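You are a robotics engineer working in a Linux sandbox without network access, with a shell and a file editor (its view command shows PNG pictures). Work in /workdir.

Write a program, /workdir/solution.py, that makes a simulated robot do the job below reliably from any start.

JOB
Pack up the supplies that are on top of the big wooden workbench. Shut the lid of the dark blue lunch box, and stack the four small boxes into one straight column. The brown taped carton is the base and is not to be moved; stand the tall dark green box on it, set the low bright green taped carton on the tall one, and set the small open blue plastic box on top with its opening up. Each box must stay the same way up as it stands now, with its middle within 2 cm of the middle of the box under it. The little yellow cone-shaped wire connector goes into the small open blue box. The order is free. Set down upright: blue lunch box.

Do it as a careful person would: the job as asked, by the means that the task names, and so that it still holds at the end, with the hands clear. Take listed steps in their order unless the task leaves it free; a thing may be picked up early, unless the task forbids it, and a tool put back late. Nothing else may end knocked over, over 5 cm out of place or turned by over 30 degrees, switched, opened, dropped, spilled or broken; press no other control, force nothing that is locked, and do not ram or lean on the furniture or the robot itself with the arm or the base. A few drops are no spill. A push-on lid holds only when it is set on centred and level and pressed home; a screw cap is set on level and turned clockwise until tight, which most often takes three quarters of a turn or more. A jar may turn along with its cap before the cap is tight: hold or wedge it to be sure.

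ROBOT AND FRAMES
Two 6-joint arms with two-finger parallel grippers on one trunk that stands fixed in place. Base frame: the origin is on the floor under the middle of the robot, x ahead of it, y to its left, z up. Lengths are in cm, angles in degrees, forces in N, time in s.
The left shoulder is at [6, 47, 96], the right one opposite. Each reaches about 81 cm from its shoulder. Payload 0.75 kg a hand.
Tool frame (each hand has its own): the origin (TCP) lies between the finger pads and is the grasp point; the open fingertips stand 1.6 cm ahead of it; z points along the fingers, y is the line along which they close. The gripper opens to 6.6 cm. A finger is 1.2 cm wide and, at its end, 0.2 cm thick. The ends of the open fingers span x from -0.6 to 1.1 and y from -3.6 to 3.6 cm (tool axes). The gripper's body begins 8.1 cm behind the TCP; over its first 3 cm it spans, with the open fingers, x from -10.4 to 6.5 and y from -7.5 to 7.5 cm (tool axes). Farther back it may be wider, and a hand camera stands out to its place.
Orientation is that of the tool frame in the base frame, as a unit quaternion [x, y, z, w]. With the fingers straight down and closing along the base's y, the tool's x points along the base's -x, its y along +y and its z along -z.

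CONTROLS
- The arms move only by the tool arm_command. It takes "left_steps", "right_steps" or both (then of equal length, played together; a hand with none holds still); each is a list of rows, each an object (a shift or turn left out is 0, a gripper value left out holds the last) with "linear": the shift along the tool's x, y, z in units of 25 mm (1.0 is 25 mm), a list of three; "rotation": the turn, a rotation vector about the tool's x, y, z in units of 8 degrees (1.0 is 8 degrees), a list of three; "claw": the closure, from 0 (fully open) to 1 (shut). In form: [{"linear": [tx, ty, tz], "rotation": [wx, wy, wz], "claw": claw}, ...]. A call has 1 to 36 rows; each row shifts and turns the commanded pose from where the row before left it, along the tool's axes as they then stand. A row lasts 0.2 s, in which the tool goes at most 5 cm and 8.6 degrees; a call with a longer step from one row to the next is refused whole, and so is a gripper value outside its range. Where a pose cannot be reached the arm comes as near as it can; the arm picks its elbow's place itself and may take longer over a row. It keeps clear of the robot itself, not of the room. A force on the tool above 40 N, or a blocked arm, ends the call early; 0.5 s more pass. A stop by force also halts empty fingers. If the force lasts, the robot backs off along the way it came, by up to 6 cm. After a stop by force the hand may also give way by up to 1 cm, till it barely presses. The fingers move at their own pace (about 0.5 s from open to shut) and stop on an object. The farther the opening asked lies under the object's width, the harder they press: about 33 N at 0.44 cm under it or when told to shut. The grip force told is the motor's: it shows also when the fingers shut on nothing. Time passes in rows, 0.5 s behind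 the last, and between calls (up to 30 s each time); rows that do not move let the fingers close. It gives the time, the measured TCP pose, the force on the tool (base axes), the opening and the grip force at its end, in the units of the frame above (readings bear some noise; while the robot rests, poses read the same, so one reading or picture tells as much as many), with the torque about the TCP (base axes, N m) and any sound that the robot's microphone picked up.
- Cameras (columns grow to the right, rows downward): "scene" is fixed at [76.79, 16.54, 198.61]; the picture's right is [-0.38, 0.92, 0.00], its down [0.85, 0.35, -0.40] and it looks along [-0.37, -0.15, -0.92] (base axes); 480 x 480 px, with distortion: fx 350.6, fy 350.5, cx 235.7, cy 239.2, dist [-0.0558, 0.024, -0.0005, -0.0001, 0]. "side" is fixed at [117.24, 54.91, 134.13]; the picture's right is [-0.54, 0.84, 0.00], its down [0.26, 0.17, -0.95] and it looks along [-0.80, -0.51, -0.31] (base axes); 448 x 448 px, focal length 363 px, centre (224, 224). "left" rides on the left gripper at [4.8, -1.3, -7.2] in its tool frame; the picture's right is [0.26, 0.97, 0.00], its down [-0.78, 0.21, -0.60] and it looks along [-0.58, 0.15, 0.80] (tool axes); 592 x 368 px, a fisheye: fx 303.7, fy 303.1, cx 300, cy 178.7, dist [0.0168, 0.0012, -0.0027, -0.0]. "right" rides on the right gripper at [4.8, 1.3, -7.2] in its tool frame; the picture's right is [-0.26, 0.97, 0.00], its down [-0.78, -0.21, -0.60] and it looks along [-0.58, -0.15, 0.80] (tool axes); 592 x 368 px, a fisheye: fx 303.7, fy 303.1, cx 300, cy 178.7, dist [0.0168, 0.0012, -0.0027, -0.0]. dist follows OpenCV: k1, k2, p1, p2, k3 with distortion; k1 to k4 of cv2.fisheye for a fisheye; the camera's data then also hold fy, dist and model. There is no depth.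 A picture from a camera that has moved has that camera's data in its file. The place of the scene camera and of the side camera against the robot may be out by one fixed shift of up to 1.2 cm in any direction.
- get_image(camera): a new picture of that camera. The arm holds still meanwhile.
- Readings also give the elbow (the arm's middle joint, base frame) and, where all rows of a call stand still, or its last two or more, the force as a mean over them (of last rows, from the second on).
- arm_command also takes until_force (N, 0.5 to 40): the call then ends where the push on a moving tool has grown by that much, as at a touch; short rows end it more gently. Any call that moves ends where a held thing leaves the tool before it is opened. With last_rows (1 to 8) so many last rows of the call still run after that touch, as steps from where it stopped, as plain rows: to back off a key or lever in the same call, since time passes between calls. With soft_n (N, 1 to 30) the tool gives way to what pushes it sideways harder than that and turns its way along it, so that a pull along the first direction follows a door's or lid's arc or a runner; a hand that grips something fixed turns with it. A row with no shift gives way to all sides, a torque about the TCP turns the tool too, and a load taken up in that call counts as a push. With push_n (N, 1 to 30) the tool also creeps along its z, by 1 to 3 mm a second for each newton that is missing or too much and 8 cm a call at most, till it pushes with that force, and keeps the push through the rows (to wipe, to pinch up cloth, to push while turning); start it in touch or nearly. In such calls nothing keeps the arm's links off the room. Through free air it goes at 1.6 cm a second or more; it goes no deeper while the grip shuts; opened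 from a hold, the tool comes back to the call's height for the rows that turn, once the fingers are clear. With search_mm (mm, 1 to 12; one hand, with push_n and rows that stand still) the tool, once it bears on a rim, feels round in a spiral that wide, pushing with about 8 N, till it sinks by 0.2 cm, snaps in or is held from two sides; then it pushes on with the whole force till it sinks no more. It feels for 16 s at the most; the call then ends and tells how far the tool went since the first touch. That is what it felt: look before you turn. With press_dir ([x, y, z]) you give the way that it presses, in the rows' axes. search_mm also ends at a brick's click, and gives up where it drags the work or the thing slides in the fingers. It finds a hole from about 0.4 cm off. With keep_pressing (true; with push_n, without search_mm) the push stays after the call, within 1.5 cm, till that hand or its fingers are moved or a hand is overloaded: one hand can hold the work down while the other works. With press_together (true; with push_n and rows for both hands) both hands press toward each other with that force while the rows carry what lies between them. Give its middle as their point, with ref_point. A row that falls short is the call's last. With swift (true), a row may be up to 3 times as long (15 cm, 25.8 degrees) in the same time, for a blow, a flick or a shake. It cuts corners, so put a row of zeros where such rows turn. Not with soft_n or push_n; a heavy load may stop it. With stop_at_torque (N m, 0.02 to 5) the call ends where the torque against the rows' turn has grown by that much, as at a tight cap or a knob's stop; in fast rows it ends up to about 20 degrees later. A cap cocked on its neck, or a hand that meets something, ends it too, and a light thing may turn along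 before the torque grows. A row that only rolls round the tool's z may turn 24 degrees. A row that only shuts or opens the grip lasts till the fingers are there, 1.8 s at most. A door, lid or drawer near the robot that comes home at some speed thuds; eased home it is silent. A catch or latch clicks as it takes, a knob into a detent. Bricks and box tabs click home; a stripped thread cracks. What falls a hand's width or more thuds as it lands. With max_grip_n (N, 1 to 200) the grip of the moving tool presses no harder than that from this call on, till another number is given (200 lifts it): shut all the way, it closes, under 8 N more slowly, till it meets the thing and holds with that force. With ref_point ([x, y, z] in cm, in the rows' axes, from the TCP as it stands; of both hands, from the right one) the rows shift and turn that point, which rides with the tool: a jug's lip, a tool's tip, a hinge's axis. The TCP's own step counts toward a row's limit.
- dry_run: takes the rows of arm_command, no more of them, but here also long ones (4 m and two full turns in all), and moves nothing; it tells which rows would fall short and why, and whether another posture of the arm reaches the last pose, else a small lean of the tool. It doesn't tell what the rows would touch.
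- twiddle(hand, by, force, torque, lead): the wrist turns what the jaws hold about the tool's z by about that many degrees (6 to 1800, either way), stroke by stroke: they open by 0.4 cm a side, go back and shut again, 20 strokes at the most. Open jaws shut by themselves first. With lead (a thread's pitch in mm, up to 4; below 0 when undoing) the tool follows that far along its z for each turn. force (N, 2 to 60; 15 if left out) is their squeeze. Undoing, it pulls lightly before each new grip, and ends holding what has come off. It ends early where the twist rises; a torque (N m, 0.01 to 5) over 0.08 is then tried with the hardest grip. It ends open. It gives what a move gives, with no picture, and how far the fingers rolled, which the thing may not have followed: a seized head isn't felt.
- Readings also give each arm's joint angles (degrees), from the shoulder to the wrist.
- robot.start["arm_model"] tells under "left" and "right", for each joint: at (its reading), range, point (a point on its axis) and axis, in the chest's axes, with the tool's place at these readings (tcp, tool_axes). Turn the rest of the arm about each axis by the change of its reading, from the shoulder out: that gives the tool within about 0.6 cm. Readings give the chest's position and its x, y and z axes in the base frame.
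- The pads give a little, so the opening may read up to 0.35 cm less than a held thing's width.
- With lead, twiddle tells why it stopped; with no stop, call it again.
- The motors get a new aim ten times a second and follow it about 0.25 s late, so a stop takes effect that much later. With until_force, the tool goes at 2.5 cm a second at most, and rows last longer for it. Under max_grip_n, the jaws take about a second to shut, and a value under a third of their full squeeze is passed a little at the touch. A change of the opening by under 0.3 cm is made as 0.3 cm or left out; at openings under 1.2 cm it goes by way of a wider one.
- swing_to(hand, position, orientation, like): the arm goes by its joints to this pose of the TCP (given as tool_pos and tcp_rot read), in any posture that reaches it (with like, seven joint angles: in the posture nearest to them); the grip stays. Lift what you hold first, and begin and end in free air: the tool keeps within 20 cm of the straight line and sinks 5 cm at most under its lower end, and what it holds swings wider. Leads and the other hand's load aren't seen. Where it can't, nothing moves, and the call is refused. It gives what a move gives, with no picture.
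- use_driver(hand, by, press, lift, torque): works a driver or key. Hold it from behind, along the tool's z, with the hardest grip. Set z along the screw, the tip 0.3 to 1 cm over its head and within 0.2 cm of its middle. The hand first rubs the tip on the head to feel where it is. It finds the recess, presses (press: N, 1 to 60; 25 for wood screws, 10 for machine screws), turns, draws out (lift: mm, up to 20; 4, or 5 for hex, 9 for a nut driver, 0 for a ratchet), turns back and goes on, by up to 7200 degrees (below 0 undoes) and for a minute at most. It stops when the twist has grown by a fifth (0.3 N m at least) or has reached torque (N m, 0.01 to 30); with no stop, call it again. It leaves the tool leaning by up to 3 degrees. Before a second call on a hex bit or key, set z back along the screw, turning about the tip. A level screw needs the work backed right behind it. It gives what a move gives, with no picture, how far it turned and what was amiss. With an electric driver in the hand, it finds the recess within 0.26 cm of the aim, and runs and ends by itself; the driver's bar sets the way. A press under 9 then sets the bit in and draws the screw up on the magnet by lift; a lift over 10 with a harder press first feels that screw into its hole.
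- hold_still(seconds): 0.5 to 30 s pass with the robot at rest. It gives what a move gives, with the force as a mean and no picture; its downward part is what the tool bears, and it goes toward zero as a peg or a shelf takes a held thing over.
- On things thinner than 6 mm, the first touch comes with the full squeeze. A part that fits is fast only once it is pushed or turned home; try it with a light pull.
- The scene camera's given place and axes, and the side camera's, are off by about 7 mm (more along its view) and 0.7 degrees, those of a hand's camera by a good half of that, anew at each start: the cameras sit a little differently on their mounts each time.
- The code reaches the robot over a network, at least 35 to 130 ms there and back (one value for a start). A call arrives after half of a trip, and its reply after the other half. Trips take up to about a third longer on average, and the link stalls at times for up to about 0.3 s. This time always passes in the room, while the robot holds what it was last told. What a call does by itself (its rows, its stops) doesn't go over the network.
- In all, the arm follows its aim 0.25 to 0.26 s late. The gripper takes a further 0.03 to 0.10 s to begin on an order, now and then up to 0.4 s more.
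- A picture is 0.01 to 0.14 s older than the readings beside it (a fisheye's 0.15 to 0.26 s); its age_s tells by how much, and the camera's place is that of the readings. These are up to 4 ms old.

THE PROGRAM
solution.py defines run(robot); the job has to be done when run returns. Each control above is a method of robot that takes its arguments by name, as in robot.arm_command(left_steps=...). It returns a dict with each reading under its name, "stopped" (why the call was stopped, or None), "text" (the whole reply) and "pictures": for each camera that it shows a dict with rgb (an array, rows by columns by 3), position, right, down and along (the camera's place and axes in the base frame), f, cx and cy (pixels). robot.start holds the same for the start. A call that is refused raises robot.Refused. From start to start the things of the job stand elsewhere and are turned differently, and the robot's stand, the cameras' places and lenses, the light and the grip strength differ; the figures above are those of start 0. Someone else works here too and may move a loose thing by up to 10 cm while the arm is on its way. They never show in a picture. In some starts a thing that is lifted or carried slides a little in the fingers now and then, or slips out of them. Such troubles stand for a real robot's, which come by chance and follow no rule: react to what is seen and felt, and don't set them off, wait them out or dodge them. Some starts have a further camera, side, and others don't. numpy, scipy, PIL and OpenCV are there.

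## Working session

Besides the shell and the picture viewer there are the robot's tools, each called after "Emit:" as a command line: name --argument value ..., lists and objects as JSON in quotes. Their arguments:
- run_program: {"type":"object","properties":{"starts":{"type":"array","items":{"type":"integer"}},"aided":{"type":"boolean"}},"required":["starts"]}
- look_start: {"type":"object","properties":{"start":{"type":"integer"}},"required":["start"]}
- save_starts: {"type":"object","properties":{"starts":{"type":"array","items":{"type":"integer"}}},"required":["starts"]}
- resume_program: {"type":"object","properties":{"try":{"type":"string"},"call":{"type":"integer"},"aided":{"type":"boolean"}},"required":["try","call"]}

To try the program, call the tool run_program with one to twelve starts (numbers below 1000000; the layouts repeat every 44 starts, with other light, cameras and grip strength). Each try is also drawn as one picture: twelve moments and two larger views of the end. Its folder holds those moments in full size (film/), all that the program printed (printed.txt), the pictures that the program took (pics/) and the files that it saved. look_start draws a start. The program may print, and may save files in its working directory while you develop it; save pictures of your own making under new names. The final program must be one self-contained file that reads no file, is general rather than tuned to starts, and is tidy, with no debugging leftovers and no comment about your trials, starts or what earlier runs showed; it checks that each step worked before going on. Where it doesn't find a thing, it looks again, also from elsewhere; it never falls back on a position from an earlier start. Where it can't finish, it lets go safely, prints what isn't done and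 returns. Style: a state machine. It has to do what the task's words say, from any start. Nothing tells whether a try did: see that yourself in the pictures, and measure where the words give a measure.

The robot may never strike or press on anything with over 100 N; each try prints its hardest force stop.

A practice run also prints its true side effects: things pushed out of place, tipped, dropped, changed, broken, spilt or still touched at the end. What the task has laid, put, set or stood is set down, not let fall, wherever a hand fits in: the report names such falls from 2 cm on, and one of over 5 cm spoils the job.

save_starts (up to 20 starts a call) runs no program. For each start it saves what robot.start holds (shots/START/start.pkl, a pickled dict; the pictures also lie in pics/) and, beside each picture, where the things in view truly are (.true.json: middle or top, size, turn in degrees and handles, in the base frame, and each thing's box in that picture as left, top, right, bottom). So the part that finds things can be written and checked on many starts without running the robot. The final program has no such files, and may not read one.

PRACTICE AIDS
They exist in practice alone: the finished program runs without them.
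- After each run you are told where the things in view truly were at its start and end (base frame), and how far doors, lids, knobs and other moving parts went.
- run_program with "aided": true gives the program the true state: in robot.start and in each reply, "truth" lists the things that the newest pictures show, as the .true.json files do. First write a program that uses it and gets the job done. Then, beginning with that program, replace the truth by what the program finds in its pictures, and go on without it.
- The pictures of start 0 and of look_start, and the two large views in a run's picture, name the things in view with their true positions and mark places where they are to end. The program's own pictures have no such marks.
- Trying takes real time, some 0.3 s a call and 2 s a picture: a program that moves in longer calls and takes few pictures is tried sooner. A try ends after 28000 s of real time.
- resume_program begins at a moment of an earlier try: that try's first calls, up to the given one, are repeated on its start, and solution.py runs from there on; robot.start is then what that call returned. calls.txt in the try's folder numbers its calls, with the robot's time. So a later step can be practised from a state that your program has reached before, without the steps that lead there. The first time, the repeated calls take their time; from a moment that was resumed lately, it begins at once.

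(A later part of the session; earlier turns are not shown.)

```bash
cd /workdir/dev; cat parts/40_arm.py parts/50_world.py
```

```text
# -------------------------------------------------------------------------------------- arms

UPPER_ARM, FOREARM, HAND, ELBOW_BEND = 30.594, 30.0, 20.0, 11.31
JOINT_LIMITS = np.array([[-130, -90, 26, -168, -100, -168], [130, 66, 166, 168, 122, 168]])
COMPLIANCE = np.array([0.19, 0.19, 0.15, 0.35, 0.35, 0.35])  # degrees per N m
DEAD_ZONE = 10.0  # of the wrist's bend, where its two rolling joints line up
WIDE_OPEN, RELEASE_OPENING = 6.6, 2.6
FINGERTIP = np.array([0.3, 0, 1.6])
REST = {"linear": [0, 0, 0]}


def links(joints):
    """The elbow, the wrist and the tool's pose, counted from the shoulder."""
    q = np.moveaxis(joints, -1, 0)
    swing = turn(2, q[0])
    elbow = (swing @ turn(1, q[1] + ELBOW_BEND))[..., 2] * UPPER_ARM
    forearm = swing @ turn(1, q[1] + q[2])
    wrist = elbow + forearm[..., 2] * FOREARM
    axes = forearm @ turn(2, q[3]) @ turn(1, q[4]) @ turn(2, q[5])
    return elbow, wrist, pose_of(wrist + axes[..., 2] * HAND, axes)


def joints_for(tool):
    """The inverse of links, with the forearm rolled by under 90 degrees; NaN out of reach."""
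    wrist = tool[..., :3, 3] - tool[..., :3, 2] * HAND
    span = np.where(norm(wrist) < UPPER_ARM + FOREARM, np.maximum(norm(wrist), 1), np.nan)
    slope = np.degrees(np.arctan2(norm(wrist[..., :2]), wrist[..., 2]))
    upper, lower = (np.degrees(np.arccos(np.clip((a * a + span * span - b * b) / (2 * a * span), -1, 1)))
                    for a, b in ((UPPER_ARM, FOREARM), (FOREARM, UPPER_ARM)))
    rest = np.swapaxes(turn(2, heading(wrist)) @ turn(1, slope + lower), -1, -2) @ tool[..., :3, :3]
    way = np.where(rest[..., 0, 2] < 0, -1, 1)[..., None]
    return np.stack([heading(wrist), slope - upper - ELBOW_BEND, upper + lower + ELBOW_BEND,
                     heading(way * rest[..., :, 2]), way[..., 0] * lean(rest),
                     heading(way * rest[..., 2, :] * [-1, 1, 1])], -1)


def flipped(joints):
    """The other posture of the wrist for the same pose."""
    return wrap(joints * [1, 1, 1, 1, -1, 1] + [0, 0, 0, 180, 0, 180])


def allowed(joints):
    return ((joints > JOINT_LIMITS[0]) & (joints < JOINT_LIMITS[1])).all(-1)


def jacobian(joints):
    """The tool's shift and turn for a degree of each joint."""
    tools = links(joints + np.r_[np.zeros((1, 6)), 0.01 * np.eye(6)])[2]
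    return np.transpose([between(tools[0], tool) for tool in tools[1:]]) / 0.01


def joints_near(joints, tool, stiffness):
    """Joints near the given ones that put the TCP at the tool's place, turned nearly like it."""
    weights = np.array([30, 30, 30, 1, 1, 1])
    moved = joints.copy()
    for _ in range(3):
        slopes = np.r_[jacobian(moved) * weights[:, None], stiffness * np.eye(6)]
        misses = np.r_[between(links(moved)[2], tool) * weights, stiffness * (joints - moved)]
        moved = moved + np.clip(np.linalg.lstsq(slopes, misses, rcond=None)[0], -10, 10)
    return moved


def hand_balls(opening):
    """The hand's outline in the tool frame, as balls (x, y, z, radius); the fingers come first."""
    fingers = [(0.3 - 0.07 * min(depth, 3) + across * (0.5 + 0.29 * depth),
                side * (opening / 2 + 0.16 + 0.41 * depth), 1.6 - depth, 0)
               for depth in (0, 1.5, 3, 4.5, 6, 7.5) for across in (-1, 1) for side in (-1, 1)]
    rail = [(0, y, -10, 2.6) for y in np.linspace(-5.5, 5.5, 5)]
    cameras = [(4.7, y, -8.2, 1.8) for y in (-1.5, 1.5)] + [(-9, 0, -12, 3.5)]
    return np.array(fingers + rail + cameras + [(4, 0, -11, 2.6), (-1, 0, -14, 3.5), (0, 0, -19, 4.5)])


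def finger_edges(opening, steps):
    """Points along the four edges of each finger, from its tip: by step, edge and finger."""
    outer = hand_balls(opening)[:24, :3].reshape(6, 2, 2, 3)
    corners = np.concatenate([outer, outer * [1, 0, 1] + np.sign(outer) * Y * opening / 2], 1)
    return np.linspace(corners[0], corners[-1], steps)


def carry_balls(pose, balls):
    middles = carry(pose, balls[:, :3])
    return np.concatenate([middles, np.broadcast_to(balls[:, 3:], middles.shape[:-1] + (1,))], -1)


class Arm:
    """One arm: where its hand truly is, and how to make its soft joints go where they should.

    The true pose is that of the joints as read plus `error` (six joint offsets and a shift),
    which is learnt from the hand's camera.
    """

    ERROR_AT_START = np.diag([0.6, 0.6, 0.8, 2.5, 2.0, 2.5, 2.0, 2.0, 0.7]) ** 2
    ERROR_PER_MOVE = np.diag([0.2, 0.2, 0.3, 0.8, 0.8, 0.8, 0.3, 0.3, 0.3]) ** 2

    def __init__(self, robot, side):
        self.robot, self.side = robot, side
        self.outward = 1 if side == "left" else -1
        self.shoulder = np.array([6.0, 47.0 * self.outward, 96.0])
        self.signs = np.where([1, 0, 0, 1, 0, 1], -self.outward, 1)
        self.home = np.array([10.0 * self.outward, -25, 85, 0, 100, 0])
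        self.error, self.error_doubt = np.zeros(9), self.ERROR_AT_START
        self.extra_lag, self.stretched = np.zeros((2, 6)), 62.0
        self.load = self.grip = None
        self.clicks = 0
        self.read(robot.start)
        self.aim = self.joints_at_look = self.joints
        self.aim_known = False
        self.mount = inverse(self.pose) @ camera_pose(robot.start["pictures"][side])

    def read(self, reply):
        axes = Rotation.from_quat(reply[f"{self.side}_tcp_rot"]).as_matrix()
        self.joints = np.delete(reply[f"{self.side}_joint angles"], 2) * self.signs
        self.joints = joints_near(self.joints, pose_of(reply[f"{self.side}_tool_pos"] - self.shoulder, axes), 0.5)
        self.opening = reply[f"{self.side}_gripper_width"]

    @property
    def origin(self):
        return self.shoulder + self.error[6:]

    @property
    def pose(self):
        return self.pose_at(self.joints)

    def pose_at(self, joints):
        return shifted(links(joints + self.error[:6])[2], self.origin)

    def joints_at(self, poses):
        return joints_for(shifted(poses, -self.origin)) - self.error[:6]

    def balls_at(self, joints, opening=None):
        """The hand and the forearm in the base frame."""
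        elbow, wrist, tool = links(joints + self.error[:6])
        hand = carry_balls(tool, hand_balls(self.opening if opening is None else opening))
        forearm = elbow[..., None, :] + np.linspace(0, 0.85, 6)[:, None] * (wrist - elbow)[..., None, :]
        forearm = np.concatenate([forearm, np.full(forearm.shape[:-1] + (1,), 4.0)], -1)
        return np.concatenate([hand, forearm], -2) + np.r_[self.origin, 0]

    def blocks(self):
        """Blocks around the whole arm, for the other one to keep clear of."""
        elbow, wrist, _ = links(self.joints)
        q = self.joints
        return [(pose_of(self.origin + elbow / 2, turn(2, q[0]) @ turn(1, q[1])), np.array([16, 9, 38])),
                (pose_of(self.origin + (elbow + wrist) / 2, turn(2, q[0]) @ turn(1, q[1] + q[2])),
                 np.array([9, 9, 38])),
                (self.pose @ pose_of((-2.5, 0, -15.5)), np.array([20, 16, 16])),
                (self.pose @ pose_of((0, 0, -3)), np.array([6, self.opening + 6, 9]))]

    def camera_doubt(self):
        """How far off the hand's pose may be (see Fit), after the way gone since the last look."""
        travel = np.abs(self.joints - self.joints_at_look).max()
        self.error_doubt = self.error_doubt + self.ERROR_PER_MOVE * np.clip(travel / 30, 0.2, 1.5)
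        self.joints_at_look = self.joints
        return np.linalg.cholesky(self.error_slopes() @ self.error_doubt @ self.error_slopes().T)

    def error_slopes(self):
        return np.c_[jacobian(self.joints + self.error[:6]), np.eye(6, 3)]

    def correct(self, pose, covariance):
        """Take in a better estimate of the hand's pose."""
        slopes = self.error_slopes()
        before = slopes @ self.error_doubt @ slopes.T
        gain = self.error_doubt @ slopes.T @ np.linalg.inv(before)
        for _ in range(3):
            self.error = self.error + gain @ between(self.pose, pose)
        self.error_doubt = self.error_doubt - 0.9 * gain @ (before - covariance) @ gain.T

    def forget_error(self):
        self.error, self.error_doubt = np.zeros(9), self.ERROR_AT_START

    def lag(self, joints, ways):
        """How far weight and friction keep each joint from its aim after a move that way."""
        weight = self.load.weight if self.load else 0
        lever = np.sin(np.radians([joints[1] + ELBOW_BEND, joints[1] + joints[2]])) @ [1, 0.6]
        lever += weight * norm(links(joints)[2][:2, 3]) / 30
        sag = np.array([-0.05, 0.35 + 1.05 * lever, 0.33 + 0.4 * weight, 0, 0, 0])
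        friction = np.array([0.24, 0.66 + 0.35 * abs(lever), 0.53, 0.35, 0.35, 0.3])
        rising, falling = self.extra_lag
        return sag + (rising + falling) / 2 + ways * ((rising - falling) / 2 - friction)

    def aims_along(self, path):
        """What to command so that the joints follow a path, and the way each one goes last."""
        lag, ways = np.where([0, 1, 1, 0, 0, 0], self.lag(path[0], 0), path[0] - self.aim), np.zeros(6)
        aims = [self.aim]
        for before, after in zip(path[:-1], path[1:]):
            moving = np.abs(after - before) > 0.02
            ways = np.where(moving, np.sign(after - before), ways)
            lag = np.where(moving, self.lag(after, ways), lag)
            aims += [before - lag, after - lag] if len(aims) == 1 else [after - lag]
        return np.array(aims), ways

    def awkward(self, path):
        """Which steps of a path are better made by the joints than by rows.

        Rows fall short at the wrist's dead point. Where the arm is stretched and the shoulder and
        the elbow turn against each other, their friction reads as a great force and stops them.
        """
        moves, middles = np.diff(path, axis=0), (path[:-1] + path[1:]) / 2
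        opposed = (moves[:, 1] * moves[:, 2] < 0) & (middles[:, 2] < self.stretched)
        return opposed | (np.abs(middles[:, 4]) < DEAD_ZONE)

    @staticmethod
    def rows_along(aims, pace):
        """Rows of at most `pace` cm each that start and end gently."""
        tools = links(aims)[2]
        steps = np.max([norm(np.diff(tools[:, :3, 3], axis=0)) / pace,
                        norm(np.diff(aims, axis=0)) / min(1.5 * pace + 1, 5.5),
                        np.abs(np.diff(aims[:, 1:], axis=0).sum(-1)) / 6], axis=0)
        done = np.r_[0, np.cumsum(steps + 1e-6)]
        count = int(np.ceil(done[-1])) + 2
        speeds = np.minimum(1, 0.45 * np.minimum(np.arange(count, 0, -1), np.arange(count) + 1))
        marks = np.r_[0, np.cumsum(speeds)] * done[-1] / speeds.sum()
        tools = links(resampled(aims, done, marks))[2]
        moves = [between(np.eye(4), move) for move in inverse(tools[:-1]) @ tools[1:]]
        return [{"linear": (move[:3] / 2.5).tolist(), "rotation": (move[3:] / 8).tolist()}
                for move in moves]

    def heed(self, reply):
        """Take in the reply to a move, and raise what went wrong in it."""
        self.read(reply)
        self.clicks += "click" in reply["text"]
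        stopped = reply["stopped"] or "out of reach" in reply["text"] and "short of its aim"
        if stopped:
            self.aim, self.aim_known = self.joints, False
        if self.load and not self.load.fills(self.opening):
            lost, self.load = self.load, None
            lost.pose = lost.stood_under(self.pose @ self.grip)
            raise Trouble(f"the {lost.name} slipped out of the fingers")
        if stopped:
            raise Stopped(f"the {self.side} arm stopped: {stopped}")

    def send(self, rows, **options):
        for first in range(0, len(rows), 36):
            self.heed(self.robot.arm_command(**{f"{self.side}_steps": rows[first:first + 36]}, **options))

    def glide(self, aims, pace):
        self.aim = aims[-1]
        self.send(self.rows_along(aims, pace) + [REST] * 2)

    def swing(self, aim):
        """Go by the joints, which also settles where the command stands; whether it was done."""
        tool = shifted(links(aim)[2], self.shoulder)
        try:
            reply = self.robot.swing_to(
                hand=self.side, position=tool[:3, 3].tolist(),
                orientation=Rotation.from_matrix(tool[:3, :3]).as_quat().tolist(),
                like=np.insert(aim * self.signs, 2, 0).tolist())
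        except self.robot.Refused:
            return False
        self.aim, self.aim_known = aim, True
        self.heed(reply)
        return True

    def follow(self, path, pace, touching=False):
        """Go along a path of joints, and learn from where they come to rest."""
        if not self.aim_known:
            self.swing(self.joints - self.lag(self.joints, 0))
        aims, ways = self.aims_along(path)
        awkward = self.awkward(np.r_[path[:1], path])
        awkward[0] = awkward[1]
        cuts = np.r_[0, np.flatnonzero(np.diff(awkward)) + 1, len(awkward)]
        for first, last in zip(cuts[:-1], cuts[1:]):
            if not awkward[first]:
                self.glide(aims[first:last + 1], pace)
                continue
            for index in [*range(first + 1, last, max(int(pace), 1)), last]:
                if not self.swing(aims[index]):
                    self.glide(np.array([self.aim, aims[index]]), pace)
        if awkward[-1]:
            self.send([REST] * 2)
        if not touching:
            miss = (self.joints - path[-1]) * np.where([0, 0, 0, 1, 0, 1], not awkward[-1], 1)
            self.extra_lag += 0.6 * np.clip(miss, -0.8, 0.8) * [ways > 0, ways < 0]
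            self.aim_known &= np.abs(miss).max() < 2

    def persist(self, path_from_here, pace, touching=False):
        """Follow a path; after a stop, go on from there with more of the way made by the joints."""
        for tries_left in (2, 1, 0):
            try:
                return self.follow(path_from_here(), pace, touching)
            except Stopped:
                self.stretched = min(max(self.stretched, self.joints[2] + 6), 80)
                if not tries_left:
                    raise

    def line(self, goals):
        """The joints along the straight ways from pose to pose."""
        path = [self.joints]
        for goal in np.reshape(goals, (-1, 4, 4)):
            begin = self.pose_at(path[-1])
            move = between(begin, goal)
            count = int(max(norm(move[:3]), norm(move[3:]) / 3)) + 1
            for share in np.arange(1, count + 1) / count:
                pose = shifted(twist(move * share, begin[:3, 3]) @ begin, -self.origin)
                path.append(joints_near(path[-1] + self.error[:6], pose, 0.15) - self.error[:6])
        if not allowed(path[-1]):
            raise Trouble(f"the {self.side} arm cannot reach that far")

    def slide(self, goal, pace=1.0, within=0.3):
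        """Go straight to a pose, and make up for what the joints fall short of it."""
        for _ in range(3):
            self.persist(lambda: self.line(goal), pace)
            if norm(between(self.pose, goal)[:3]) < within:
                return
        if norm(between(self.pose, goal)[:3]) > within + 0.7:
            raise Trouble(f"something holds up the {self.side} arm")

    def touch_down(self, goal, farthest=2.0, step=0.4):
        """Sink to a pose and on below it, until something holds the hand up by more than a step."""
        for depth in np.arange(step, farthest + step, step):
            self.persist(lambda: self.line(shifted(goal, -depth * Z)), 0.6, touching=True)
            if self.pose[2, 3] > goal[2, 3] - depth + step + 0.05:
                return
        raise Trouble(f"the {self.side} hand meets nothing under it")

    def press(self, force):
        """Bear down with about this force, by aiming the soft joints beyond where they are."""
        give = COMPLIANCE * np.degrees(-force / 100) * jacobian(self.joints)[2]
        aim = self.joints + give - self.lag(self.joints, np.clip(4 * give, -1, 1))
        self.glide(np.array([self.aim, aim]), 0.5)

    def set_opening(self, opening, **options):
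        self.send([{"claw": float(np.clip(1 - opening / WIDE_OPEN, 0, 1))}, REST], **options)


# ------------------------------------------------------------------------------------ things

@dataclass(eq=False)
class Thing:
    name: str
    shape: Shape
    paints: list
    squeeze: float = 0.0
    weight: float = 0.0
    pose: np.ndarray = None

    @property
    def size(self):
        return self.shape.size

    @property
    def middle(self):
        return self.pose[:3, 3]

    def fills(self, opening):
        """Whether fingers that stop at this opening have the thing between them."""
        return self.size[1] - 0.9 < opening < max(self.size[1] + 0.45, 2.6)

    def stood_under(self, pose, level=BENCH):
        """Its pose when it stands upright on a level under this pose."""
        return pose_of(np.r_[pose[:2, 3], level + self.size[2] / 2], turn(2, heading(pose[:3, 0])))

    def corners(self, pose=None):
        return carry(self.pose if pose is None else pose, grid(*np.outer(self.size, [-0.5, 0.5])))

    def balls(self):
        """Points all over its surface, in its own frame."""
        points = grid(*[np.linspace(-length, length, int(length / 2.4) + 2) / 2 for length in self.size])
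        points = points[(np.abs(points) > self.size / 2 - 0.01).any(-1)]
        return np.c_[points, np.zeros(len(points))]


class World:
    """The arms, and the things of the job where they are believed to be."""

    def __init__(self, robot):
        self.arms = [Arm(robot, side) for side in ("left", "right")]
        self.base = Thing("brown carton", taped_carton((11, 7, 6), Paint.BROWN, Paint.BROWN_SIDE, 2.42, 2.75),
                          [Paint.BROWN, Paint.TAPE])
        self.tall_box = Thing("tall dark green box", plain_box((8.5, 6, 15), Paint.DARK, Paint.DARK_SIDE, 0.2),
                              [Paint.DARK], 25, 0.35)
        self.low_box = Thing("bright green carton",
                             taped_carton((9, 5, 4), Paint.GREEN, Paint.GREEN_SIDE, 2.45, 1.83), [Paint.GREEN], 20, 0.15)
        self.open_box = Thing("open blue box", plain_box((9.5, 5.7, 7), Paint.BLUE, Paint.BLUE, 0.25, 0.27),
                              [Paint.BLUE], 15, 0.05)
        self.connector = Thing("wire connector", winged_cone(), [Paint.YELLOW], 10)
        self.lunch_box = Thing("lunch box", lunch_box(105), [Paint.NAVY])
        self.boxes = [self.base, self.tall_box, self.low_box, self.open_box]
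        self.front = np.inf
        self.lid_angle = 105
        self.latched = self.stowed = False
        self.whim = 0.0  # random cost that makes a choice come out differently after it has failed

    def other(self, arm):
        return self.arms[arm is self.arms[0]]

    def under(self, box):
        return self.boxes[self.boxes.index(box) - 1]

    def offset(self, box):
        """How far a box is from where it belongs on the one under it."""
        support = self.under(box)
        return box.middle - support.middle - Z * (support.size[2] + box.size[2]) / 2

    @property
    def pile(self):
        """The base and the boxes that are somewhere above it."""
        return [self.base] + [box for box in self.boxes[1:] if box in self.placed()
                              and box.middle[2] > BENCH + box.size[2] / 2 + 2]

    @property
    def column(self):
        """The boxes that stand well on one another, from the base up."""
        def stands_well(box):
            return box in self.pile and self.base.pose is not None and norm(self.offset(box)) < 1.4

        return [self.base, *itertools.takewhile(stands_well, self.boxes[1:])]

    def set_lid(self, angle):
        self.lid_angle, self.lunch_box.shape = angle, lunch_box(angle)

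    def standing(self):
        """The things that are neither in a hand nor put away."""
        things = [self.lunch_box] + self.boxes + [self.connector] * (not self.stowed)
        return [thing for thing in things if all(arm.load is not thing for arm in self.arms)]

    def placed(self):
        return [thing for thing in self.standing() if thing.pose is not None]

    def blocks(self, *without):
        things = [thing for thing in self.placed() if thing not in without]
        blocks = [(thing.pose, thing.size) for thing in things]
        if self.lunch_box in things:
            blocks.append((self.lunch_box.pose @ lid_pose(self.lid_angle) @ pose_of(Z * LID_THICKNESS / 2),
                           np.r_[LUNCH_BOX_SIZE[:2] + [1, 0], LID_THICKNESS]))
        return blocks

    def obstacles(self, *without):
        """The blocks, and one more for whatever lies on the bench behind the things of the job."""
        return self.blocks(*without) + [(pose_of((CLUTTER_X + 20, 0, BENCH)), np.array([40, 200, 14]))]
```

```bash
cd /workdir/dev; cat parts/55_eyes.py; cat parts/65_route.py
```

```text
def sound(fit):
    return fit.shown > 0.15 and fit.fill > 0.5 and fit.outline > 0.45 and fit.fill * fit.outline > 0.3


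def quality(fit):
    return fit.fill * fit.outline


class Eyes:
    """Takes the pictures and keeps the world in step with them."""

    def __init__(self, robot, world):
        self.robot, self.world = robot, world
        self.calibrated = set()

    def picture(self, camera):
        return View(self.robot.get_image(camera=camera)["pictures"][camera], camera)

    def arms_in(self, view):
        """What the arms hide in a view: their balls, grown to close the gaps between them."""
        arms = [arm for arm in self.world.arms if arm.side != view.camera]
        return np.concatenate([arm.balls_at(arm.joints) for arm in arms]) + [0, 0, 0, 1.0]

    def hand_view(self, arm):
        """A picture by the hand's camera, with the fingers masked."""
        view = self.picture(arm.side)
        if arm not in self.calibrated and arm.load is None:
            self.calibrate(arm, view)
        view.pose = arm.pose @ arm.mount
        pixels = view.pixels(carry(inverse(arm.mount), finger_edges(arm.opening, 6))).astype(np.int32)
        for step, side in itertools.product(range(5), range(2)):
            cv2.fillConvexPoly(view.open, cv2.convexHull(np.vstack(pixels[step:step + 2, :, side])), 0)
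        view.open = cv2.erode(view.open, np.ones((11, 11)))
        return view

    def calibrate(self, arm, view):
        """Find how the hand's camera sits on its mount from where it shows the fingertips."""
        view.pose = arm.mount
        for attempt in range(10):
            fit = Fit(view, fingertips(arm.opening), np.eye(4), np.zeros(6),
                      np.diag([0.35, 0.35, 0.35, 0.3, 0.3, 0.3]), arm.mount[:3, 3])
            fit.state = RANDOM.normal(size=6) * min(attempt, 1)
            if fit.polish((14, 10, 6, 4, 3, 3)).outline > 0.9:
                arm.mount = fit.camera
                self.calibrated.add(arm)
                return

    @staticmethod
    def blobs(view, thing, count=3):
        """The places on the bench where a patch of the thing's colour and size shows best."""
        places = grid(*[np.arange(*ends, 0.5) for ends in WORK_AREA], [BENCH + thing.size[2] * 0.7])
        points = carry(inverse(view.pose), places)
        width = thing.size[:2].mean()
        blur = width * view.focal[0] / np.percentile(norm(points), 25) / 4
        match = view.matches[thing.paints].max(0) * view.open
        peaks = cv2.GaussianBlur(match, (0, 0), blur) - cv2.GaussianBlur(match, (0, 0), 2.5 * blur)
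        scores = view.sample(peaks, view.pixels(points).reshape(-1, 4, 2)).ravel()
        while count and scores.max() > 0.08:
            best = places[scores.argmax()]
            yield np.r_[best[:2], BENCH + thing.size[2] / 2]
            scores[norm(places - best) < 0.7 * width + 1] = 0
            count -= 1

    def find(self, view, thing, balls):
        """Search the whole bench for a thing; the fit, or None."""
        spread = 0.12 * thing.size[:2].mean() + 0.2
        for place in self.blobs(view, thing):
            fit = max((Fit(view, thing.shape, pose_of(place, turn(2, yaw)), [spread, spread, 0, 0, 0, 20],
                           blocks=self.world.blocks(thing), balls=balls).search(8, 120).polish((3, 2, 2))
                       for yaw in (0, 60, -60)), key=quality)
            if sound(fit) and fit.shown > 0.4:
                return fit
        return None

    def locate(self, view, thing, balls, insist):
        """Look for a thing where it is believed to be, then elsewhere; whether it is accounted for.

        A thing whose place is hidden counts as there, unless we insist on seeing it.
        """
        for doubt in () if thing.pose is None else (0.7, 2.0):
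            fit = Fit(view, thing.shape, thing.pose, [doubt, doubt, 0, 0, 0, 7 * doubt],
                      blocks=self.world.blocks(thing), balls=balls).judge()
            if fit.shown < 0.5 and not insist:
                return True
            if sound(fit.search(8, 120).polish((3, 2, 2))):
                if doubt * norm(fit.state) > 1.1:
                    thing.pose = fit.pose
                return True
        fit = self.find(view, thing, balls)
        if fit:
            thing.pose = fit.pose
        return fit is not None

    def read_lid(self, view, balls):
        """Tell from the lunch box's outline how far its lid stands open."""
        box, scores = self.world.lunch_box, {}
        for angle in (0, 80, 105):
            fit = Fit(view, lunch_box(angle), box.pose, [1, 1, 0, 0, 0, 5], blocks=self.world.blocks(box), balls=balls)
            fit.search(8, 120).polish((3, 2, 2))
            scores[angle] = quality(fit) * fit.fill ** 2 * fit.area
        self.world.set_lid(max(scores, key=scores.get))

    def survey(self, view, things, insist=False):
        """Bring the places of these things up to date; those that are missing."""
        world, balls = self.world, self.arms_in(view)
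        if world.lunch_box in things and world.lunch_box.pose is not None and not world.latched:
            self.read_lid(view, balls)
        things = sorted(things, key=lambda thing: 0 if thing.pose is None else -thing.middle[2])
        missing = [thing for thing in things
                   if thing not in world.pile[:-1] and not self.locate(view, thing, balls, insist)]
        corners = [thing.corners() for thing in things if thing not in missing]
        world.front = min([world.front] + [points[:, 0].min() - 0.5 for points in corners])
        return missing

    def spilt(self, view):
        """Whether the connector, let go in the open box, shows beside it rather than in it."""
        box, connector = self.world.open_box, self.world.connector
        mouth = grid(*[cells(length - 1, 0.2) for length in box.size[:2]], [box.size[2] / 2])
        pixels = view.pixels(carry(inverse(view.pose) @ box.pose, mouth))
        red, green, blue = view.sample(view.rgb, pixels[None])[0].T
        if ((blue < 0.85 * green - 2) & (red < 90)).sum() > 3:
            return False
        fit = self.find(view, connector, self.arms_in(view))
        if fit is None or norm(fit.pose[:3, 3] - box.middle) > 20:
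            return False
        connector.pose = fit.pose
        return True

    def sight(self, arm, thing):
        """Fit a thing in the hand camera's picture and learn from it where the hand truly is."""
        view, camera_doubt = self.hand_view(arm), arm.camera_doubt()
        blocks = self.world.blocks(thing) + [(hand.pose @ hand.grip, hand.load.size)
                                             for hand in self.world.arms if hand.load]

        def fit_of(shape, turn_doubt=1):
            return Fit(view, shape, thing.pose, [0.1, 0.1, 0, 0, 0, turn_doubt], camera_doubt,
                       arm.pose[:3, 3], blocks, self.arms_in(view)).solve()

        fit = fit_of(thing.shape)
        if thing is self.world.connector and fit.outline < 0.75:
            lying = {yaw: fit_of(winged_cone(yaw), 15) for yaw in range(0, 360, 45)}
            yaw = max(lying, key=lambda yaw: lying[yaw].merit())
            yaw += heading((inverse(thing.pose) @ lying[yaw].pose)[:3, 0])
            fit = max(fit, fit_of(winged_cone()), fit_of(winged_cone(yaw)), key=Fit.merit)
        if not sound(fit) or norm(fit.state) > 5.5:
            return False
        thing.pose, thing.shape = fit.pose, fit.shape
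        arm.correct(fit.camera @ inverse(arm.mount), camera_doubt @ fit.covariance[-6:, -6:] @ camera_doubt.T)
        return True

    def measure(self, view, box, guess, *doubts):
        """A box's pose by a hand's camera whose place is known, trying each doubt; or None."""
        fits = []
        for doubt in doubts:
            fits.append(Fit(view, box.shape, guess, doubt, blocks=self.world.blocks(box),
                            balls=self.arms_in(view)).solve())
            if sound(fits[-1]) and fits[-1].outline > 0.8:
                break
        best = max(fits, key=Fit.merit)
        return best.pose if sound(best) else None

    def gauge(self, arm, box, believed):
        """Where a box is, by one picture of this hand's camera and by what was believed.

        The picture tells little about distance, so that is mostly kept unless the box has moved.
        """
        view = self.hand_view(arm)
        seen = self.measure(view, box, believed, [0.8, 0.8, 0.8, 3, 3, 3], [1.3, 1.3, 2.2, 12, 12, 12])
        if seen is None:
            raise Trouble(f"the {box.name} does not show where it should be")
        ray = believed[:3, 3] - view.pose[:3, 3]
        along = np.outer(ray, ray) / (ray @ ray)
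        miss = between(believed, seen)
        if norm(miss[:3] - along @ miss[:3]) < 1.5 and norm(miss[:3]) < 2.5 and norm(miss[3:]) < 8:
            miss = np.r_[miss[:3] - 0.65 * along @ miss[:3], 0.35 * miss[3:] + 0.65 * along @ miss[3:]]
        return twist(miss, believed[:3, 3]) @ believed


def levelled(arm, path):
    """The path with its wrist joints bent so that the load stays upright between the ends."""
    def tilts(joints):
        return (arm.pose_at(joints) @ arm.grip)[..., :2, 2]

    wanted = np.linspace(tilts(path[0]), tilts(path[-1]), len(path))
    path = path.copy()
    for _ in range(4):
        misses = wanted - tilts(path)
        slopes = (tilts(path[:, None] + 0.01 * np.eye(6)[3:]) - tilts(path)[:, None]) / 0.01
        square = np.swapaxes(slopes, 1, 2) @ slopes + 2e-5 * np.eye(2)
        path[:, 3:] += np.clip((slopes @ np.linalg.solve(square, misses[..., None]))[..., 0], -15, 15)
    upright = norm(wanted - tilts(path)).max() < 0.15 and np.abs(np.diff(path, axis=0)).max() < 9
    return path if upright else None


class Router:
    """Finds a path of joints for one arm, clear of the things, the bench and the other arm."""

    def __init__(self, world, arm, room):
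        self.arm, self.room = arm, room
        self.blocks = world.obstacles() + world.other(arm).blocks()
        self.load = None if arm.load is None else carry_balls(arm.grip, arm.load.balls())
        self.upright = arm.load in world.boxes

    def clearances(self, joints):
        balls = self.arm.balls_at(joints)
        if self.load is not None:
            balls = np.concatenate([balls, carry_balls(self.arm.pose_at(joints), self.load)], -2)
        return np.minimum(gaps(balls, self.blocks), heights(balls))

    def through(self, *stops):
        """The path through these joints, or None if it comes too near something."""
        path = [stops[0][None]]
        for start, end in zip(stops[:-1], stops[1:]):
            path.append(np.linspace(start, end, int(np.abs(end - start).max() / 2) + 2)[1:])
        path = np.concatenate(path)
        path = levelled(self.arm, path) if self.upright else path
        if path is None or not allowed(path[len(path) // 8 + 1:]).all():
            return None
        gone = np.r_[0, np.cumsum(norm(np.diff(self.arm.pose_at(path)[:, :3, 3], axis=0)))]
        clearances = self.clearances(path)
        needed = np.minimum(clearances[0] + 0.12 * gone, clearances[-1] + 0.12 * (gone[-1] - gone)) - 0.3
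        return path if (clearances > np.minimum(needed, self.room)).all() else None

    def stops_near(self, joints):
        """Postures a little above and behind one, the nearest first."""
        pose = self.arm.pose_at(joints)
        inward = (self.arm.shoulder - pose[:3, 3]) * [1, 1, 0]
        moves = [up * Z + back * way for up in (0, 5, 11, 19, 28) for back in (0, 6, 14, 24)
                 for way in (-pose[:3, 2], inward / norm(inward)) if up or back]
        stops = nearest_wrist(self.arm.joints_at(shifted(pose, np.array(sorted(moves, key=norm)))), joints)
        stops = stops[allowed(stops) & (stops[:, 2] > min(joints[2], 42))]
        return [stop for stop in stops if self.clearances(stop) > self.room]

    def route(self, goal):
        start = self.arm.joints
        path = self.through(start, goal)
        if path is not None:
            return path
        firsts = [stop for stop in self.stops_near(start) if self.through(start, stop) is not None]
        lasts = [stop for stop in self.stops_near(goal) if self.through(stop, goal) is not None]
        ways = [[stop] for stop in firsts + lasts] + list(itertools.product(firsts, lasts))
        ways.sort(key=lambda way: norm(np.diff([start, *way, goal], axis=0)[:, :3]).sum())
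        ways = ways[:60] + ways[60::max(len(ways) // 120, 1)]
        if not self.upright:
            ways += [[first, self.arm.home, last] for first in firsts[::4] for last in lasts[::4]]
        for way in ways:
            path = self.through(start, *way, goal)
            if path is not None:
                return path
        return None


def nearest_wrist(joints, like):
    """Of the wrist's two postures, the one nearer to `like` that leaves room to move."""
    other = flipped(joints)
    nearer = (norm(other - like) < norm(joints - like)) & (np.abs(other[..., [3, 5]]).max(-1) < 130)
    return np.where((nearer & allowed(other))[..., None], other, joints)


def viewpoints(world, arm, sights, distance, elevation, room, facing=None):
    """Poses from which the hand's camera sees the things at the given poses, the best first.

    `distance`, `elevation` and the heading `facing` are what is liked, not what must be.
    """
    points = np.concatenate([thing.corners(pose) * 0.8 + pose[:3, 3] * 0.2 for thing, pose in sights])
    target = (points.min(0) + points.max(0)) / 2
    radial = heading(target - arm.shoulder)
    yaw, slope, far, above = grid(radial + np.arange(-48, 49, 12), np.arange(-5, 76, 8),
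                                  distance * np.array([0.8, 1, 1.2, 1.5, 1.9]), [0, 8, 18]).T
    spread = np.degrees(np.arctan(np.ptp(points[:, 2]) * 0.62 / far))
    angle = np.radians(np.maximum(spread + 9, 15) + above)
    axes = pitched(yaw, slope + np.degrees(angle))
    ray = np.c_[-np.sin(angle), -0.13 * np.sign(arm.mount[1, 3]) * np.sin(angle), np.cos(angle)]
    poses = pose_of(target - (axes @ (arm.mount[:3, 3] + ray * far[:, None])[..., None])[..., 0], axes)
    other = world.other(arm)
    costs = posture_costs(arm, poses, world.obstacles() + other.blocks() + [
        (pose, thing.size) for thing, pose in sights], room=room * 1.5, least=room)
    costs += 3 * np.abs(np.log(far / distance)) + np.abs(slope - elevation) / 25 + above / 40
    costs += np.abs(wrap(yaw - (radial if facing is None else facing))) / 60
    costs += RANDOM.uniform(0, world.whim, len(costs))
    best = np.argsort(costs)[:150]
    best = best[np.isfinite(costs[best])]
    blocks, balls = world.blocks(*[thing for thing, _ in sights]), other.balls_at(other.joints)
    hidden = [hidden_behind((poses[index] @ arm.mount)[:3, 3], points, blocks, balls).mean() for index in best]
    return poses[best[np.argsort(costs[best] + 6 * np.array(hidden))]]
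```

```bash
cd /workdir/dev; cat parts/60_plan.py
```

```text
# ---------------------------------------------------------------------------------- planning

def gaps(balls, blocks):
    """The least distance of each set of balls from the blocks."""
    gap = np.full(balls.shape[:-2], 50.0)
    for pose, size in blocks:
        out = np.abs((balls[..., :3] - pose[:3, 3]) @ pose[:3, :3]) - size / 2
        distances = norm(np.maximum(out, 0)) + np.minimum(out.max(-1), 0) - balls[..., 3]
        gap = np.minimum(gap, distances.min(-1))
    return gap


def heights(balls):
    return (balls[..., 2] - balls[..., 3]).min(-1) - BENCH


def strain(joints):
    """The cost of postures that are stretched, folded or near the wrist's dead point."""
    elbow, wrist = joints[..., 2], np.abs(joints[..., 4])
    cost = (4 * ramp(elbow, 60, 28) ** 2 + 3 * ramp(elbow, 135, 165) ** 2
            + 0.5 * ramp(wrist, 14, 4) + 0.5 * ramp(wrist, 70, 120))
    return np.where(allowed(joints), cost, np.inf)


def posture_costs(arm, poses, blocks, opening=WIDE_OPEN, room=2.5, least=0.25):
    """The cost of putting the tool at each of these poses: `room` around it is ample."""
    joints = arm.joints_at(poses)
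    costs = strain(joints)
    reached = np.isfinite(costs)
    balls = arm.balls_at(joints[reached], opening)
    gap = np.minimum(gaps(balls, blocks), heights(balls) + np.minimum(1.5 * heights(balls), 1.2))
    costs[reached] += np.where(gap > least, 4 * ramp(gap, room, least) ** 2, np.inf)
    return costs


def pitched(yaw, pitch):
    """The tool's axes when it points along yaw, dipped by pitch, with its camera underneath."""
    return turn(2, yaw) @ turn(1, 90 + np.asarray(pitch))


def backed(poses, distance):
    return poses @ pose_of(-np.multiply.outer(distance, Z))


@dataclass
class Grasps:
    """Ways to grip a thing: the tool's poses in the thing's frame, how far back along its fingers
    the hand is clear of the thing, and their costs."""
    poses: np.ndarray
    gates: np.ndarray
    costs: np.ndarray
    opening: float

    def __getitem__(self, index):
        return Grasps(self.poses[index], self.gates[index], self.costs[index], self.opening)

    def access(self, arm, places, blocks):
        """Per place of the thing and per grasp, the cost of going in, lifting and backing out."""
        tools = places[..., None, :, :] @ self.poses
        costs = np.array([posture_costs(arm, poses, blocks, self.opening) for poses in
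                          (tools, shifted(tools, 2 * Z), backed(tools, self.gates / 2),
                           backed(tools, self.gates + 1))])
        return costs.max(0) + 0.3 * costs.mean(0)


def box_grasps(box, off_centre_cost):
    """Grips across the box's width near its top, from its near end or from above."""
    length, _, height = box.size
    depths = (2.5, 4) if height > 10 else (1.5, 2.8) if height > 5 else (1.1, 1.7)
    pitch, back, depth = grid(np.r_[12:40:4, 40:91:10], np.linspace(-1, 1, 7) * (length / 2 - 0.9), depths).T
    poses = pose_of(np.c_[-back, 0 * back, height / 2 - depth], pitched(0, pitch))
    slope = np.radians(pitch)
    gates = 1.8 + np.minimum((length / 2 - back + 1.8) / (np.cos(slope) + 1e-6), (depth + 1.8) / np.sin(slope))
    costs = off_centre_cost * (back / 3) ** 2 + 0.2 * (depth == depths[0]) + 0.5 * (back < 0)
    body = carry_balls(poses, hand_balls(WIDE_OPEN)[24:])
    clear = ((back >= 0) | (pitch >= 50)) & (gaps(body, [(np.eye(4), box.size)]) > 1)
    clear &= heights(body) + BENCH + height / 2 > 0.15
    return Grasps(poses, gates, costs, WIDE_OPEN)[clear]


def connector_grasps():
    """Grips from any side, with the fingertips just above the bench."""
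    yaw, pitch = grid(np.arange(0, 360, 15), np.arange(40, 91, 10)).T
    poses = pose_of(axes=pitched(yaw, pitch))
    poses = shifted(poses, -poses[:, :3, :3] @ (FINGERTIP - 0.7 * Z) - 0.1 * Z)
    costs = 0.6 * np.sin(np.radians(yaw)) ** 2 + 0.01 * np.abs(pitch - 70)
    return Grasps(poses, np.full(len(yaw), 5.0), costs, 4.0)


def drop_poses(box, away):
    """Tool poses, in the open box's frame, with the fingertips in it; and their costs.

    The hand leans from the heading `away` in that frame, or from the nearer end of the box.
    """
    end = away - wrap(away, 180)
    way, tilt, roll, along, depth = grid(np.linspace(end, away, 3), np.arange(0, 46, 7.5), [-90, 0, 90],
                                         np.arange(-1, 3.1, 1), np.arange(2.5, 5.6, 0.5)).T
    axes = pitched(way, 90 - tilt) @ turn(2, roll + way - end)
    tips = np.outer(along, turn(2, end) @ X) + np.outer(box.size[2] / 2 - depth, Z)
    poses = pose_of(tips - axes @ FINGERTIP, axes)
    points = carry(poses, finger_edges(RELEASE_OPENING, 26)[:, :2].reshape(-1, 3))
    room = np.maximum((box.size[:2] / 2 - 0.27 - np.abs(points[..., :2])).min(-1),
                      points[..., 2] - box.size[2] / 2).min(-1)
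    costs = 1.5 * ramp(room, 0.9, 0.3) + 3 * np.maximum(4.8 - depth, 0)
    return Grasps(poses, depth + 1.8, costs, RELEASE_OPENING)[room > 0.3]


def pulling_touches(box, side):
    """Two ways to draw a box towards one of its long sides with one finger's pad: hooked behind
    the other side, or laid on the top. With each comes how far to aim below it."""
    _, width, height = box.size / 2
    for opening, offsets, depth, press, pitches, rolls in (
            (WIDE_OPEN, [-width - 0.6, -width - 1.1], 1.2, 0.0, np.arange(40, 66, 5), np.arange(0, 41, 10)),
            (3.6, [width - 1.0], -0.3, 2.8, [30], [75])):
        yaw, pitch, roll, back, offset = grid(np.arange(0, 71, 7.5), pitches, rolls, [0, 1.5, 2.5, 3.4], offsets).T
        axes = pitched(-side * yaw, pitch) @ turn(2, -side * roll)
        tips = np.c_[-back, side * offset, np.full_like(back, height - depth)]
        poses = pose_of(tips - axes @ (FINGERTIP - side * Y * opening / 2), axes)
        points = np.pad(finger_edges(opening, 26).reshape(-1, 3), ((0, 0), (0, 1)))
        room = gaps(carry_balls(poses, np.r_[points, hand_balls(opening)]), [(np.eye(4), box.size)])
        gates = 1.8 + (depth + 1.8) / np.sin(np.radians(pitch))
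        costs = ramp(room, 0.6, 0.2) + press * (1 + 0.1 * back)
        yield Grasps(poses, gates, costs, opening)[room > 0.15], press


def lid_arc(world, arm):
    """The poses in which the shut fingers push the lid over from behind, and their cost."""
    box = world.lunch_box
    angles = np.r_[105, np.arange(105, 19, -5), 5]
    tips = carry(box.pose @ lid_pose(angles), np.array([[3.2, 0, LID_THICKNESS]]))[:, 0]
    tips[0] -= 3.5 * box.pose[:3, 0]
    tips[-2, :2] = tips[-1, :2]
    facing = heading(box.pose[:3, 0])
    radial = wrap(heading(box.middle - arm.shoulder) - facing)
    yaw, first, last = grid([0, np.clip(radial, -20, 20)], [25, 35, 45], [55, 65, 75]).T[..., None]
    axes = pitched(facing + yaw, last + (first - last) * ramp(angles, 20, 105))
    poses = pose_of(tips - axes @ FINGERTIP, axes)
    costs = posture_costs(arm, poses, world.obstacles(box), 0).max(-1)
    costs += (np.abs(first - 35) + np.abs(last - 75))[:, 0] / 50
    return poses[costs.argmin()], costs.min()


@dataclass
class Transfer:
    """One arm takes a thing from where it stands, with one grasp, to the column or the bench.

    With `press` the thing is not gripped but pulled along the bench.
    """
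    cost: float
    arm: Arm
    thing: Thing
    start: np.ndarray
    grasp: Grasps
    place: np.ndarray = None
    support: Thing = None
    press: float = None
    joints_at_grip: np.ndarray = None


def cheapest(options):
    return min(options, key=lambda option: option.cost)


class Planner:
    """Chooses the next transfer. A layout maps things to poses, which may be still to come."""

    DETOUR = 2.5
    USUAL_FETCH = 4.5
    TIGHT = 9.0
    HOPELESS = 20.0
    PULL_LENGTH = 6.5

    def __init__(self, world):
        self.world = world
        self.fixed = world.obstacles(*world.boxes, world.connector)
        self.layout = {thing: thing.pose for thing in world.placed() if thing is not world.lunch_box}
        self.pending = world.boxes[len(world.column):]
        self.grasps = {box: box_grasps(box, 0.4 if box is world.open_box else 1.2) for box in self.pending}
        for grasps in self.grasps.values():
            grasps.costs += RANDOM.uniform(0, world.whim, len(grasps.costs))

    def blocks(self, layout, *without):
        return self.fixed + [(pose, thing.size) for thing, pose in layout.items() if thing not in without]

    def ahead(self, layout, box):
        """The layout when it is this box's turn to go on to the column."""
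        layout = dict(layout)
        for earlier in self.pending[:self.pending.index(box)]:
            support = self.world.under(earlier)
            layout[earlier] = shifted(layout[support], Z * (support.size[2] + earlier.size[2]) / 2)
        return layout

    def take(self, arm, box, layout):
        """The box's pose with either end towards the hand, and the cost of each grasp on each."""
        ends = layout[box] @ pose_of(axes=turn(2, [0, 180]))
        return ends, self.grasps[box].access(arm, ends, self.blocks(layout, box)) + self.grasps[box].costs

    def put(self, arm, box):
        """The box's poses on the column in every heading, and the cost of each grasp at each."""
        layout, support = self.ahead(self.layout, box), self.world.under(box)
        yaws = np.arange(0, 360, 7.5)
        places = shifted(layout[support] @ pose_of(axes=turn(2, yaws)), Z * (support.size[2] + box.size[2]) / 2)
        costs = self.grasps[box].access(arm, places, self.blocks(layout, box))
        return places, costs + 0.5 * np.abs(np.sin(np.radians(yaws)))[:, None]

    def stack(self, arm, box):
        (ends, take), (places, put) = self.take(arm, box, self.layout), self.put(arm, box)
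        costs = take.min(0) + put.min(0)
        best = costs.argmin()
        return Transfer(costs[best], arm, box, ends[take[:, best].argmin()], self.grasps[box][best],
                        places[put[:, best].argmin()], self.world.under(box))

    def drop(self, arm, layout):
        """How the arm best reaches into the open box, and the cost."""
        box = self.world.open_box
        drops = drop_poses(box, heading(layout[box][:3, 3] - arm.shoulder) - heading(layout[box][:3, 0]))
        costs = drops.costs + 0.5 * drops.access(arm, layout[box], self.blocks(layout, box, self.world.connector))
        return drops[costs.argmin()], costs.min()

    def fetch(self, layout):
        connector, grasps, options = self.world.connector, connector_grasps(), []
        for arm in self.world.arms:
            costs = grasps.access(arm, layout[connector], self.blocks(layout, connector)) + grasps.costs
            if np.isfinite(costs.min()):
                costs += self.drop(arm, layout)[1]
            options.append(Transfer(costs.min(), arm, connector, layout[connector], grasps[costs.argmin()]))
        return cheapest(options)

    def fetches(self, layout):
        """The connector's transfer before each of the boxes that are still to be stacked."""
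        return [self.fetch(self.ahead(layout, box)) for box in self.pending]

    def grip_cost(self, box, layout):
        """How hard a box will be to grip when its turn comes."""
        later = self.ahead(layout, box)
        return min(self.HOPELESS, *[self.take(arm, box, later)[1].min() for arm in self.world.arms])

    def pull(self, layout):
        """The best way to draw the low box, which the base can hem in, out sideways."""
        box = self.world.low_box
        blocks, best = self.blocks(layout, box), Transfer(np.inf, None, box, None, None)
        for end, side in itertools.product(layout[box] @ pose_of(axes=turn(2, [0, 180])), (-1, 1)):
            way = shifted(end, np.outer([0, 0.5, 1], side * self.PULL_LENGTH * end[:3, 1]))
            gap = gaps(carry_balls(way, box.balls()), blocks)
            if gap[1:].min() < min(gap[0], 1.5) - 0.5 or box.corners(way[-1])[:, 0].min() < self.world.front:
                continue
            after = self.grip_cost(box, {**layout, box: way[-1]})
            for arm, (touches, press) in itertools.product(self.world.arms, pulling_touches(box, side)):
                costs = touches.access(arm, way, blocks).max(0) + touches.costs + 0.1 * after
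                costs += RANDOM.uniform(0, self.world.whim, len(costs))
                if costs.min() < best.cost:
                    best = Transfer(costs.min(), arm, box, end, touches[costs.argmin()], way[-1], press=press)
        return best

    def hindrances(self, layout):
        """How hard each thing will be to get at when its turn comes."""
        world, costs = self.world, {box: self.grip_cost(box, layout) for box in self.pending}
        if costs.get(world.low_box, 0) > self.TIGHT:
            costs[world.low_box] = min(costs[world.low_box], self.TIGHT + 0.5 * self.pull(layout).cost)
        if world.connector in layout:
            costs[world.connector] = np.clip(cheapest(self.fetches(layout)).cost - self.USUAL_FETCH, 0, self.HOPELESS)
        return costs

    def free_spots(self, box):
        """Poses on the bench among the things of the job, in every heading, and their costs."""
        front = self.world.front
        x, y, yaw = grid(np.arange(front + 3, CLUTTER_X - 8, 2.5), np.arange(-45, 46, 3.0),
                         np.arange(0, 360, 15.0)).T
        spots = pose_of(np.c_[x, y, np.full_like(x, BENCH + box.size[2] / 2)], turn(2, yaw)).reshape(-1, 24, 4, 4)
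        foot = carry_balls(spots, box.balls()[box.balls()[:, 2] < 0.01 - box.size[2] / 2] + [0, 0, 1, 0])
        gap = gaps(foot, self.blocks(self.layout, box))
        return spots, np.where((foot[..., 0].min(-1) > front) & (gap > 2), 2 * ramp(gap, 5, 2), np.inf)

    def by_spot(self, arm, box, spots, blocks, costs):
        """For each spot, the best of the grasps with these costs elsewhere, and its whole cost."""
        chosen = np.argsort(costs)[:24]
        chosen = chosen[costs[chosen] <= costs.min() + 2]
        table = np.full(spots.shape[:2] + (len(chosen),), np.inf)
        if np.isfinite(costs.min()):
            facing = np.abs(wrap(heading(spots[..., :3, 0]) - heading(spots[..., :3, 3] - arm.shoulder))) < 110
            table[facing] = self.grasps[box][chosen].access(arm, spots[facing], blocks) + costs[chosen]
        return chosen[table.argmin(-1)], table.min(-1)

    def set_aside(self, box, limit=np.inf):
        """The best transfer of a box to a spot on the bench from which it can go on, or None.

        Its cost takes in the way on to the column and what the other things are hindered by then.
        """
        spots, costs = self.free_spots(box)
        spots[np.isinf(costs)] = np.nan
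        later = self.blocks(self.ahead(self.layout, box), box)
        onward = np.min([self.by_spot(arm, box, spots, later, self.put(arm, box)[1].min(0)
                                      + self.grasps[box].costs)[1] for arm in self.world.arms], axis=0)
        costs += np.minimum(onward, np.roll(onward, 12, 1)) + self.DETOUR
        transfer = None
        for arm in self.world.arms:
            ends, take = self.take(arm, box, self.layout)
            grasps, totals = self.by_spot(arm, box, spots, self.blocks(self.layout, box), take.min(0))
            totals += costs
            for _ in range(10):
                best = np.unravel_index(totals.argmin(), totals.shape)
                if totals[best] >= limit:
                    break
                hindrances = self.hindrances({**self.layout, box: spots[best]})
                cost = totals[best] + sum(hindrances.values()) - hindrances[box]
                if cost < limit:
                    limit, end = cost, ends[take[:, grasps[best]].argmin()]
                    transfer = Transfer(cost, arm, box, end, self.grasps[box][grasps[best]], spots[best])
                totals[norm(spots[..., :2, 3] - spots[best][:2, 3]) < 7] = np.inf
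        return transfer

    def next_transfer(self):
        """The connector or the next box, unless it pays to move some box on the bench first."""
        arms, first, top = self.world.arms, self.pending[0], self.world.pile[-1]
        if top in self.pending[1:]:
            transfer = self.set_aside(top)
            if transfer is None:
                raise Trouble(f"no arm can take the {top.name} off the column")
            return transfer
        fetches = self.fetches(self.layout) if self.world.connector in self.layout else []
        fetch_now = fetches and fetches[0].cost < cheapest(fetches).cost + 0.5
        if fetch_now and fetches[0].cost < self.USUAL_FETCH + self.DETOUR:
            return fetches[0]
        direct = cheapest(self.stack(arm, first) for arm in arms)
        hindrances = self.hindrances(self.layout)
        transfer, gain = fetches[0] if fetch_now else direct, 0
        for box in self.pending:
            least = min((self.put(arm, box)[1] + self.grasps[box].costs).min() for arm in arms)
            own = min(direct.cost, 2 * self.HOPELESS) if box is first else least + hindrances[box]
            cost = own + sum(hindrances.values()) - hindrances[box]
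            detour = self.set_aside(box, cost - gain) if cost - gain > least + self.DETOUR else None
            if detour:
                transfer, gain = detour, cost - detour.cost
        if not gain and self.TIGHT < hindrances.get(self.world.low_box, 0) < self.grip_cost(self.world.low_box, self.layout):
            return self.pull(self.layout)
        if np.isinf(transfer.cost):
            raise Trouble(f"no arm can take the {first.name} to the column")
        return transfer
```

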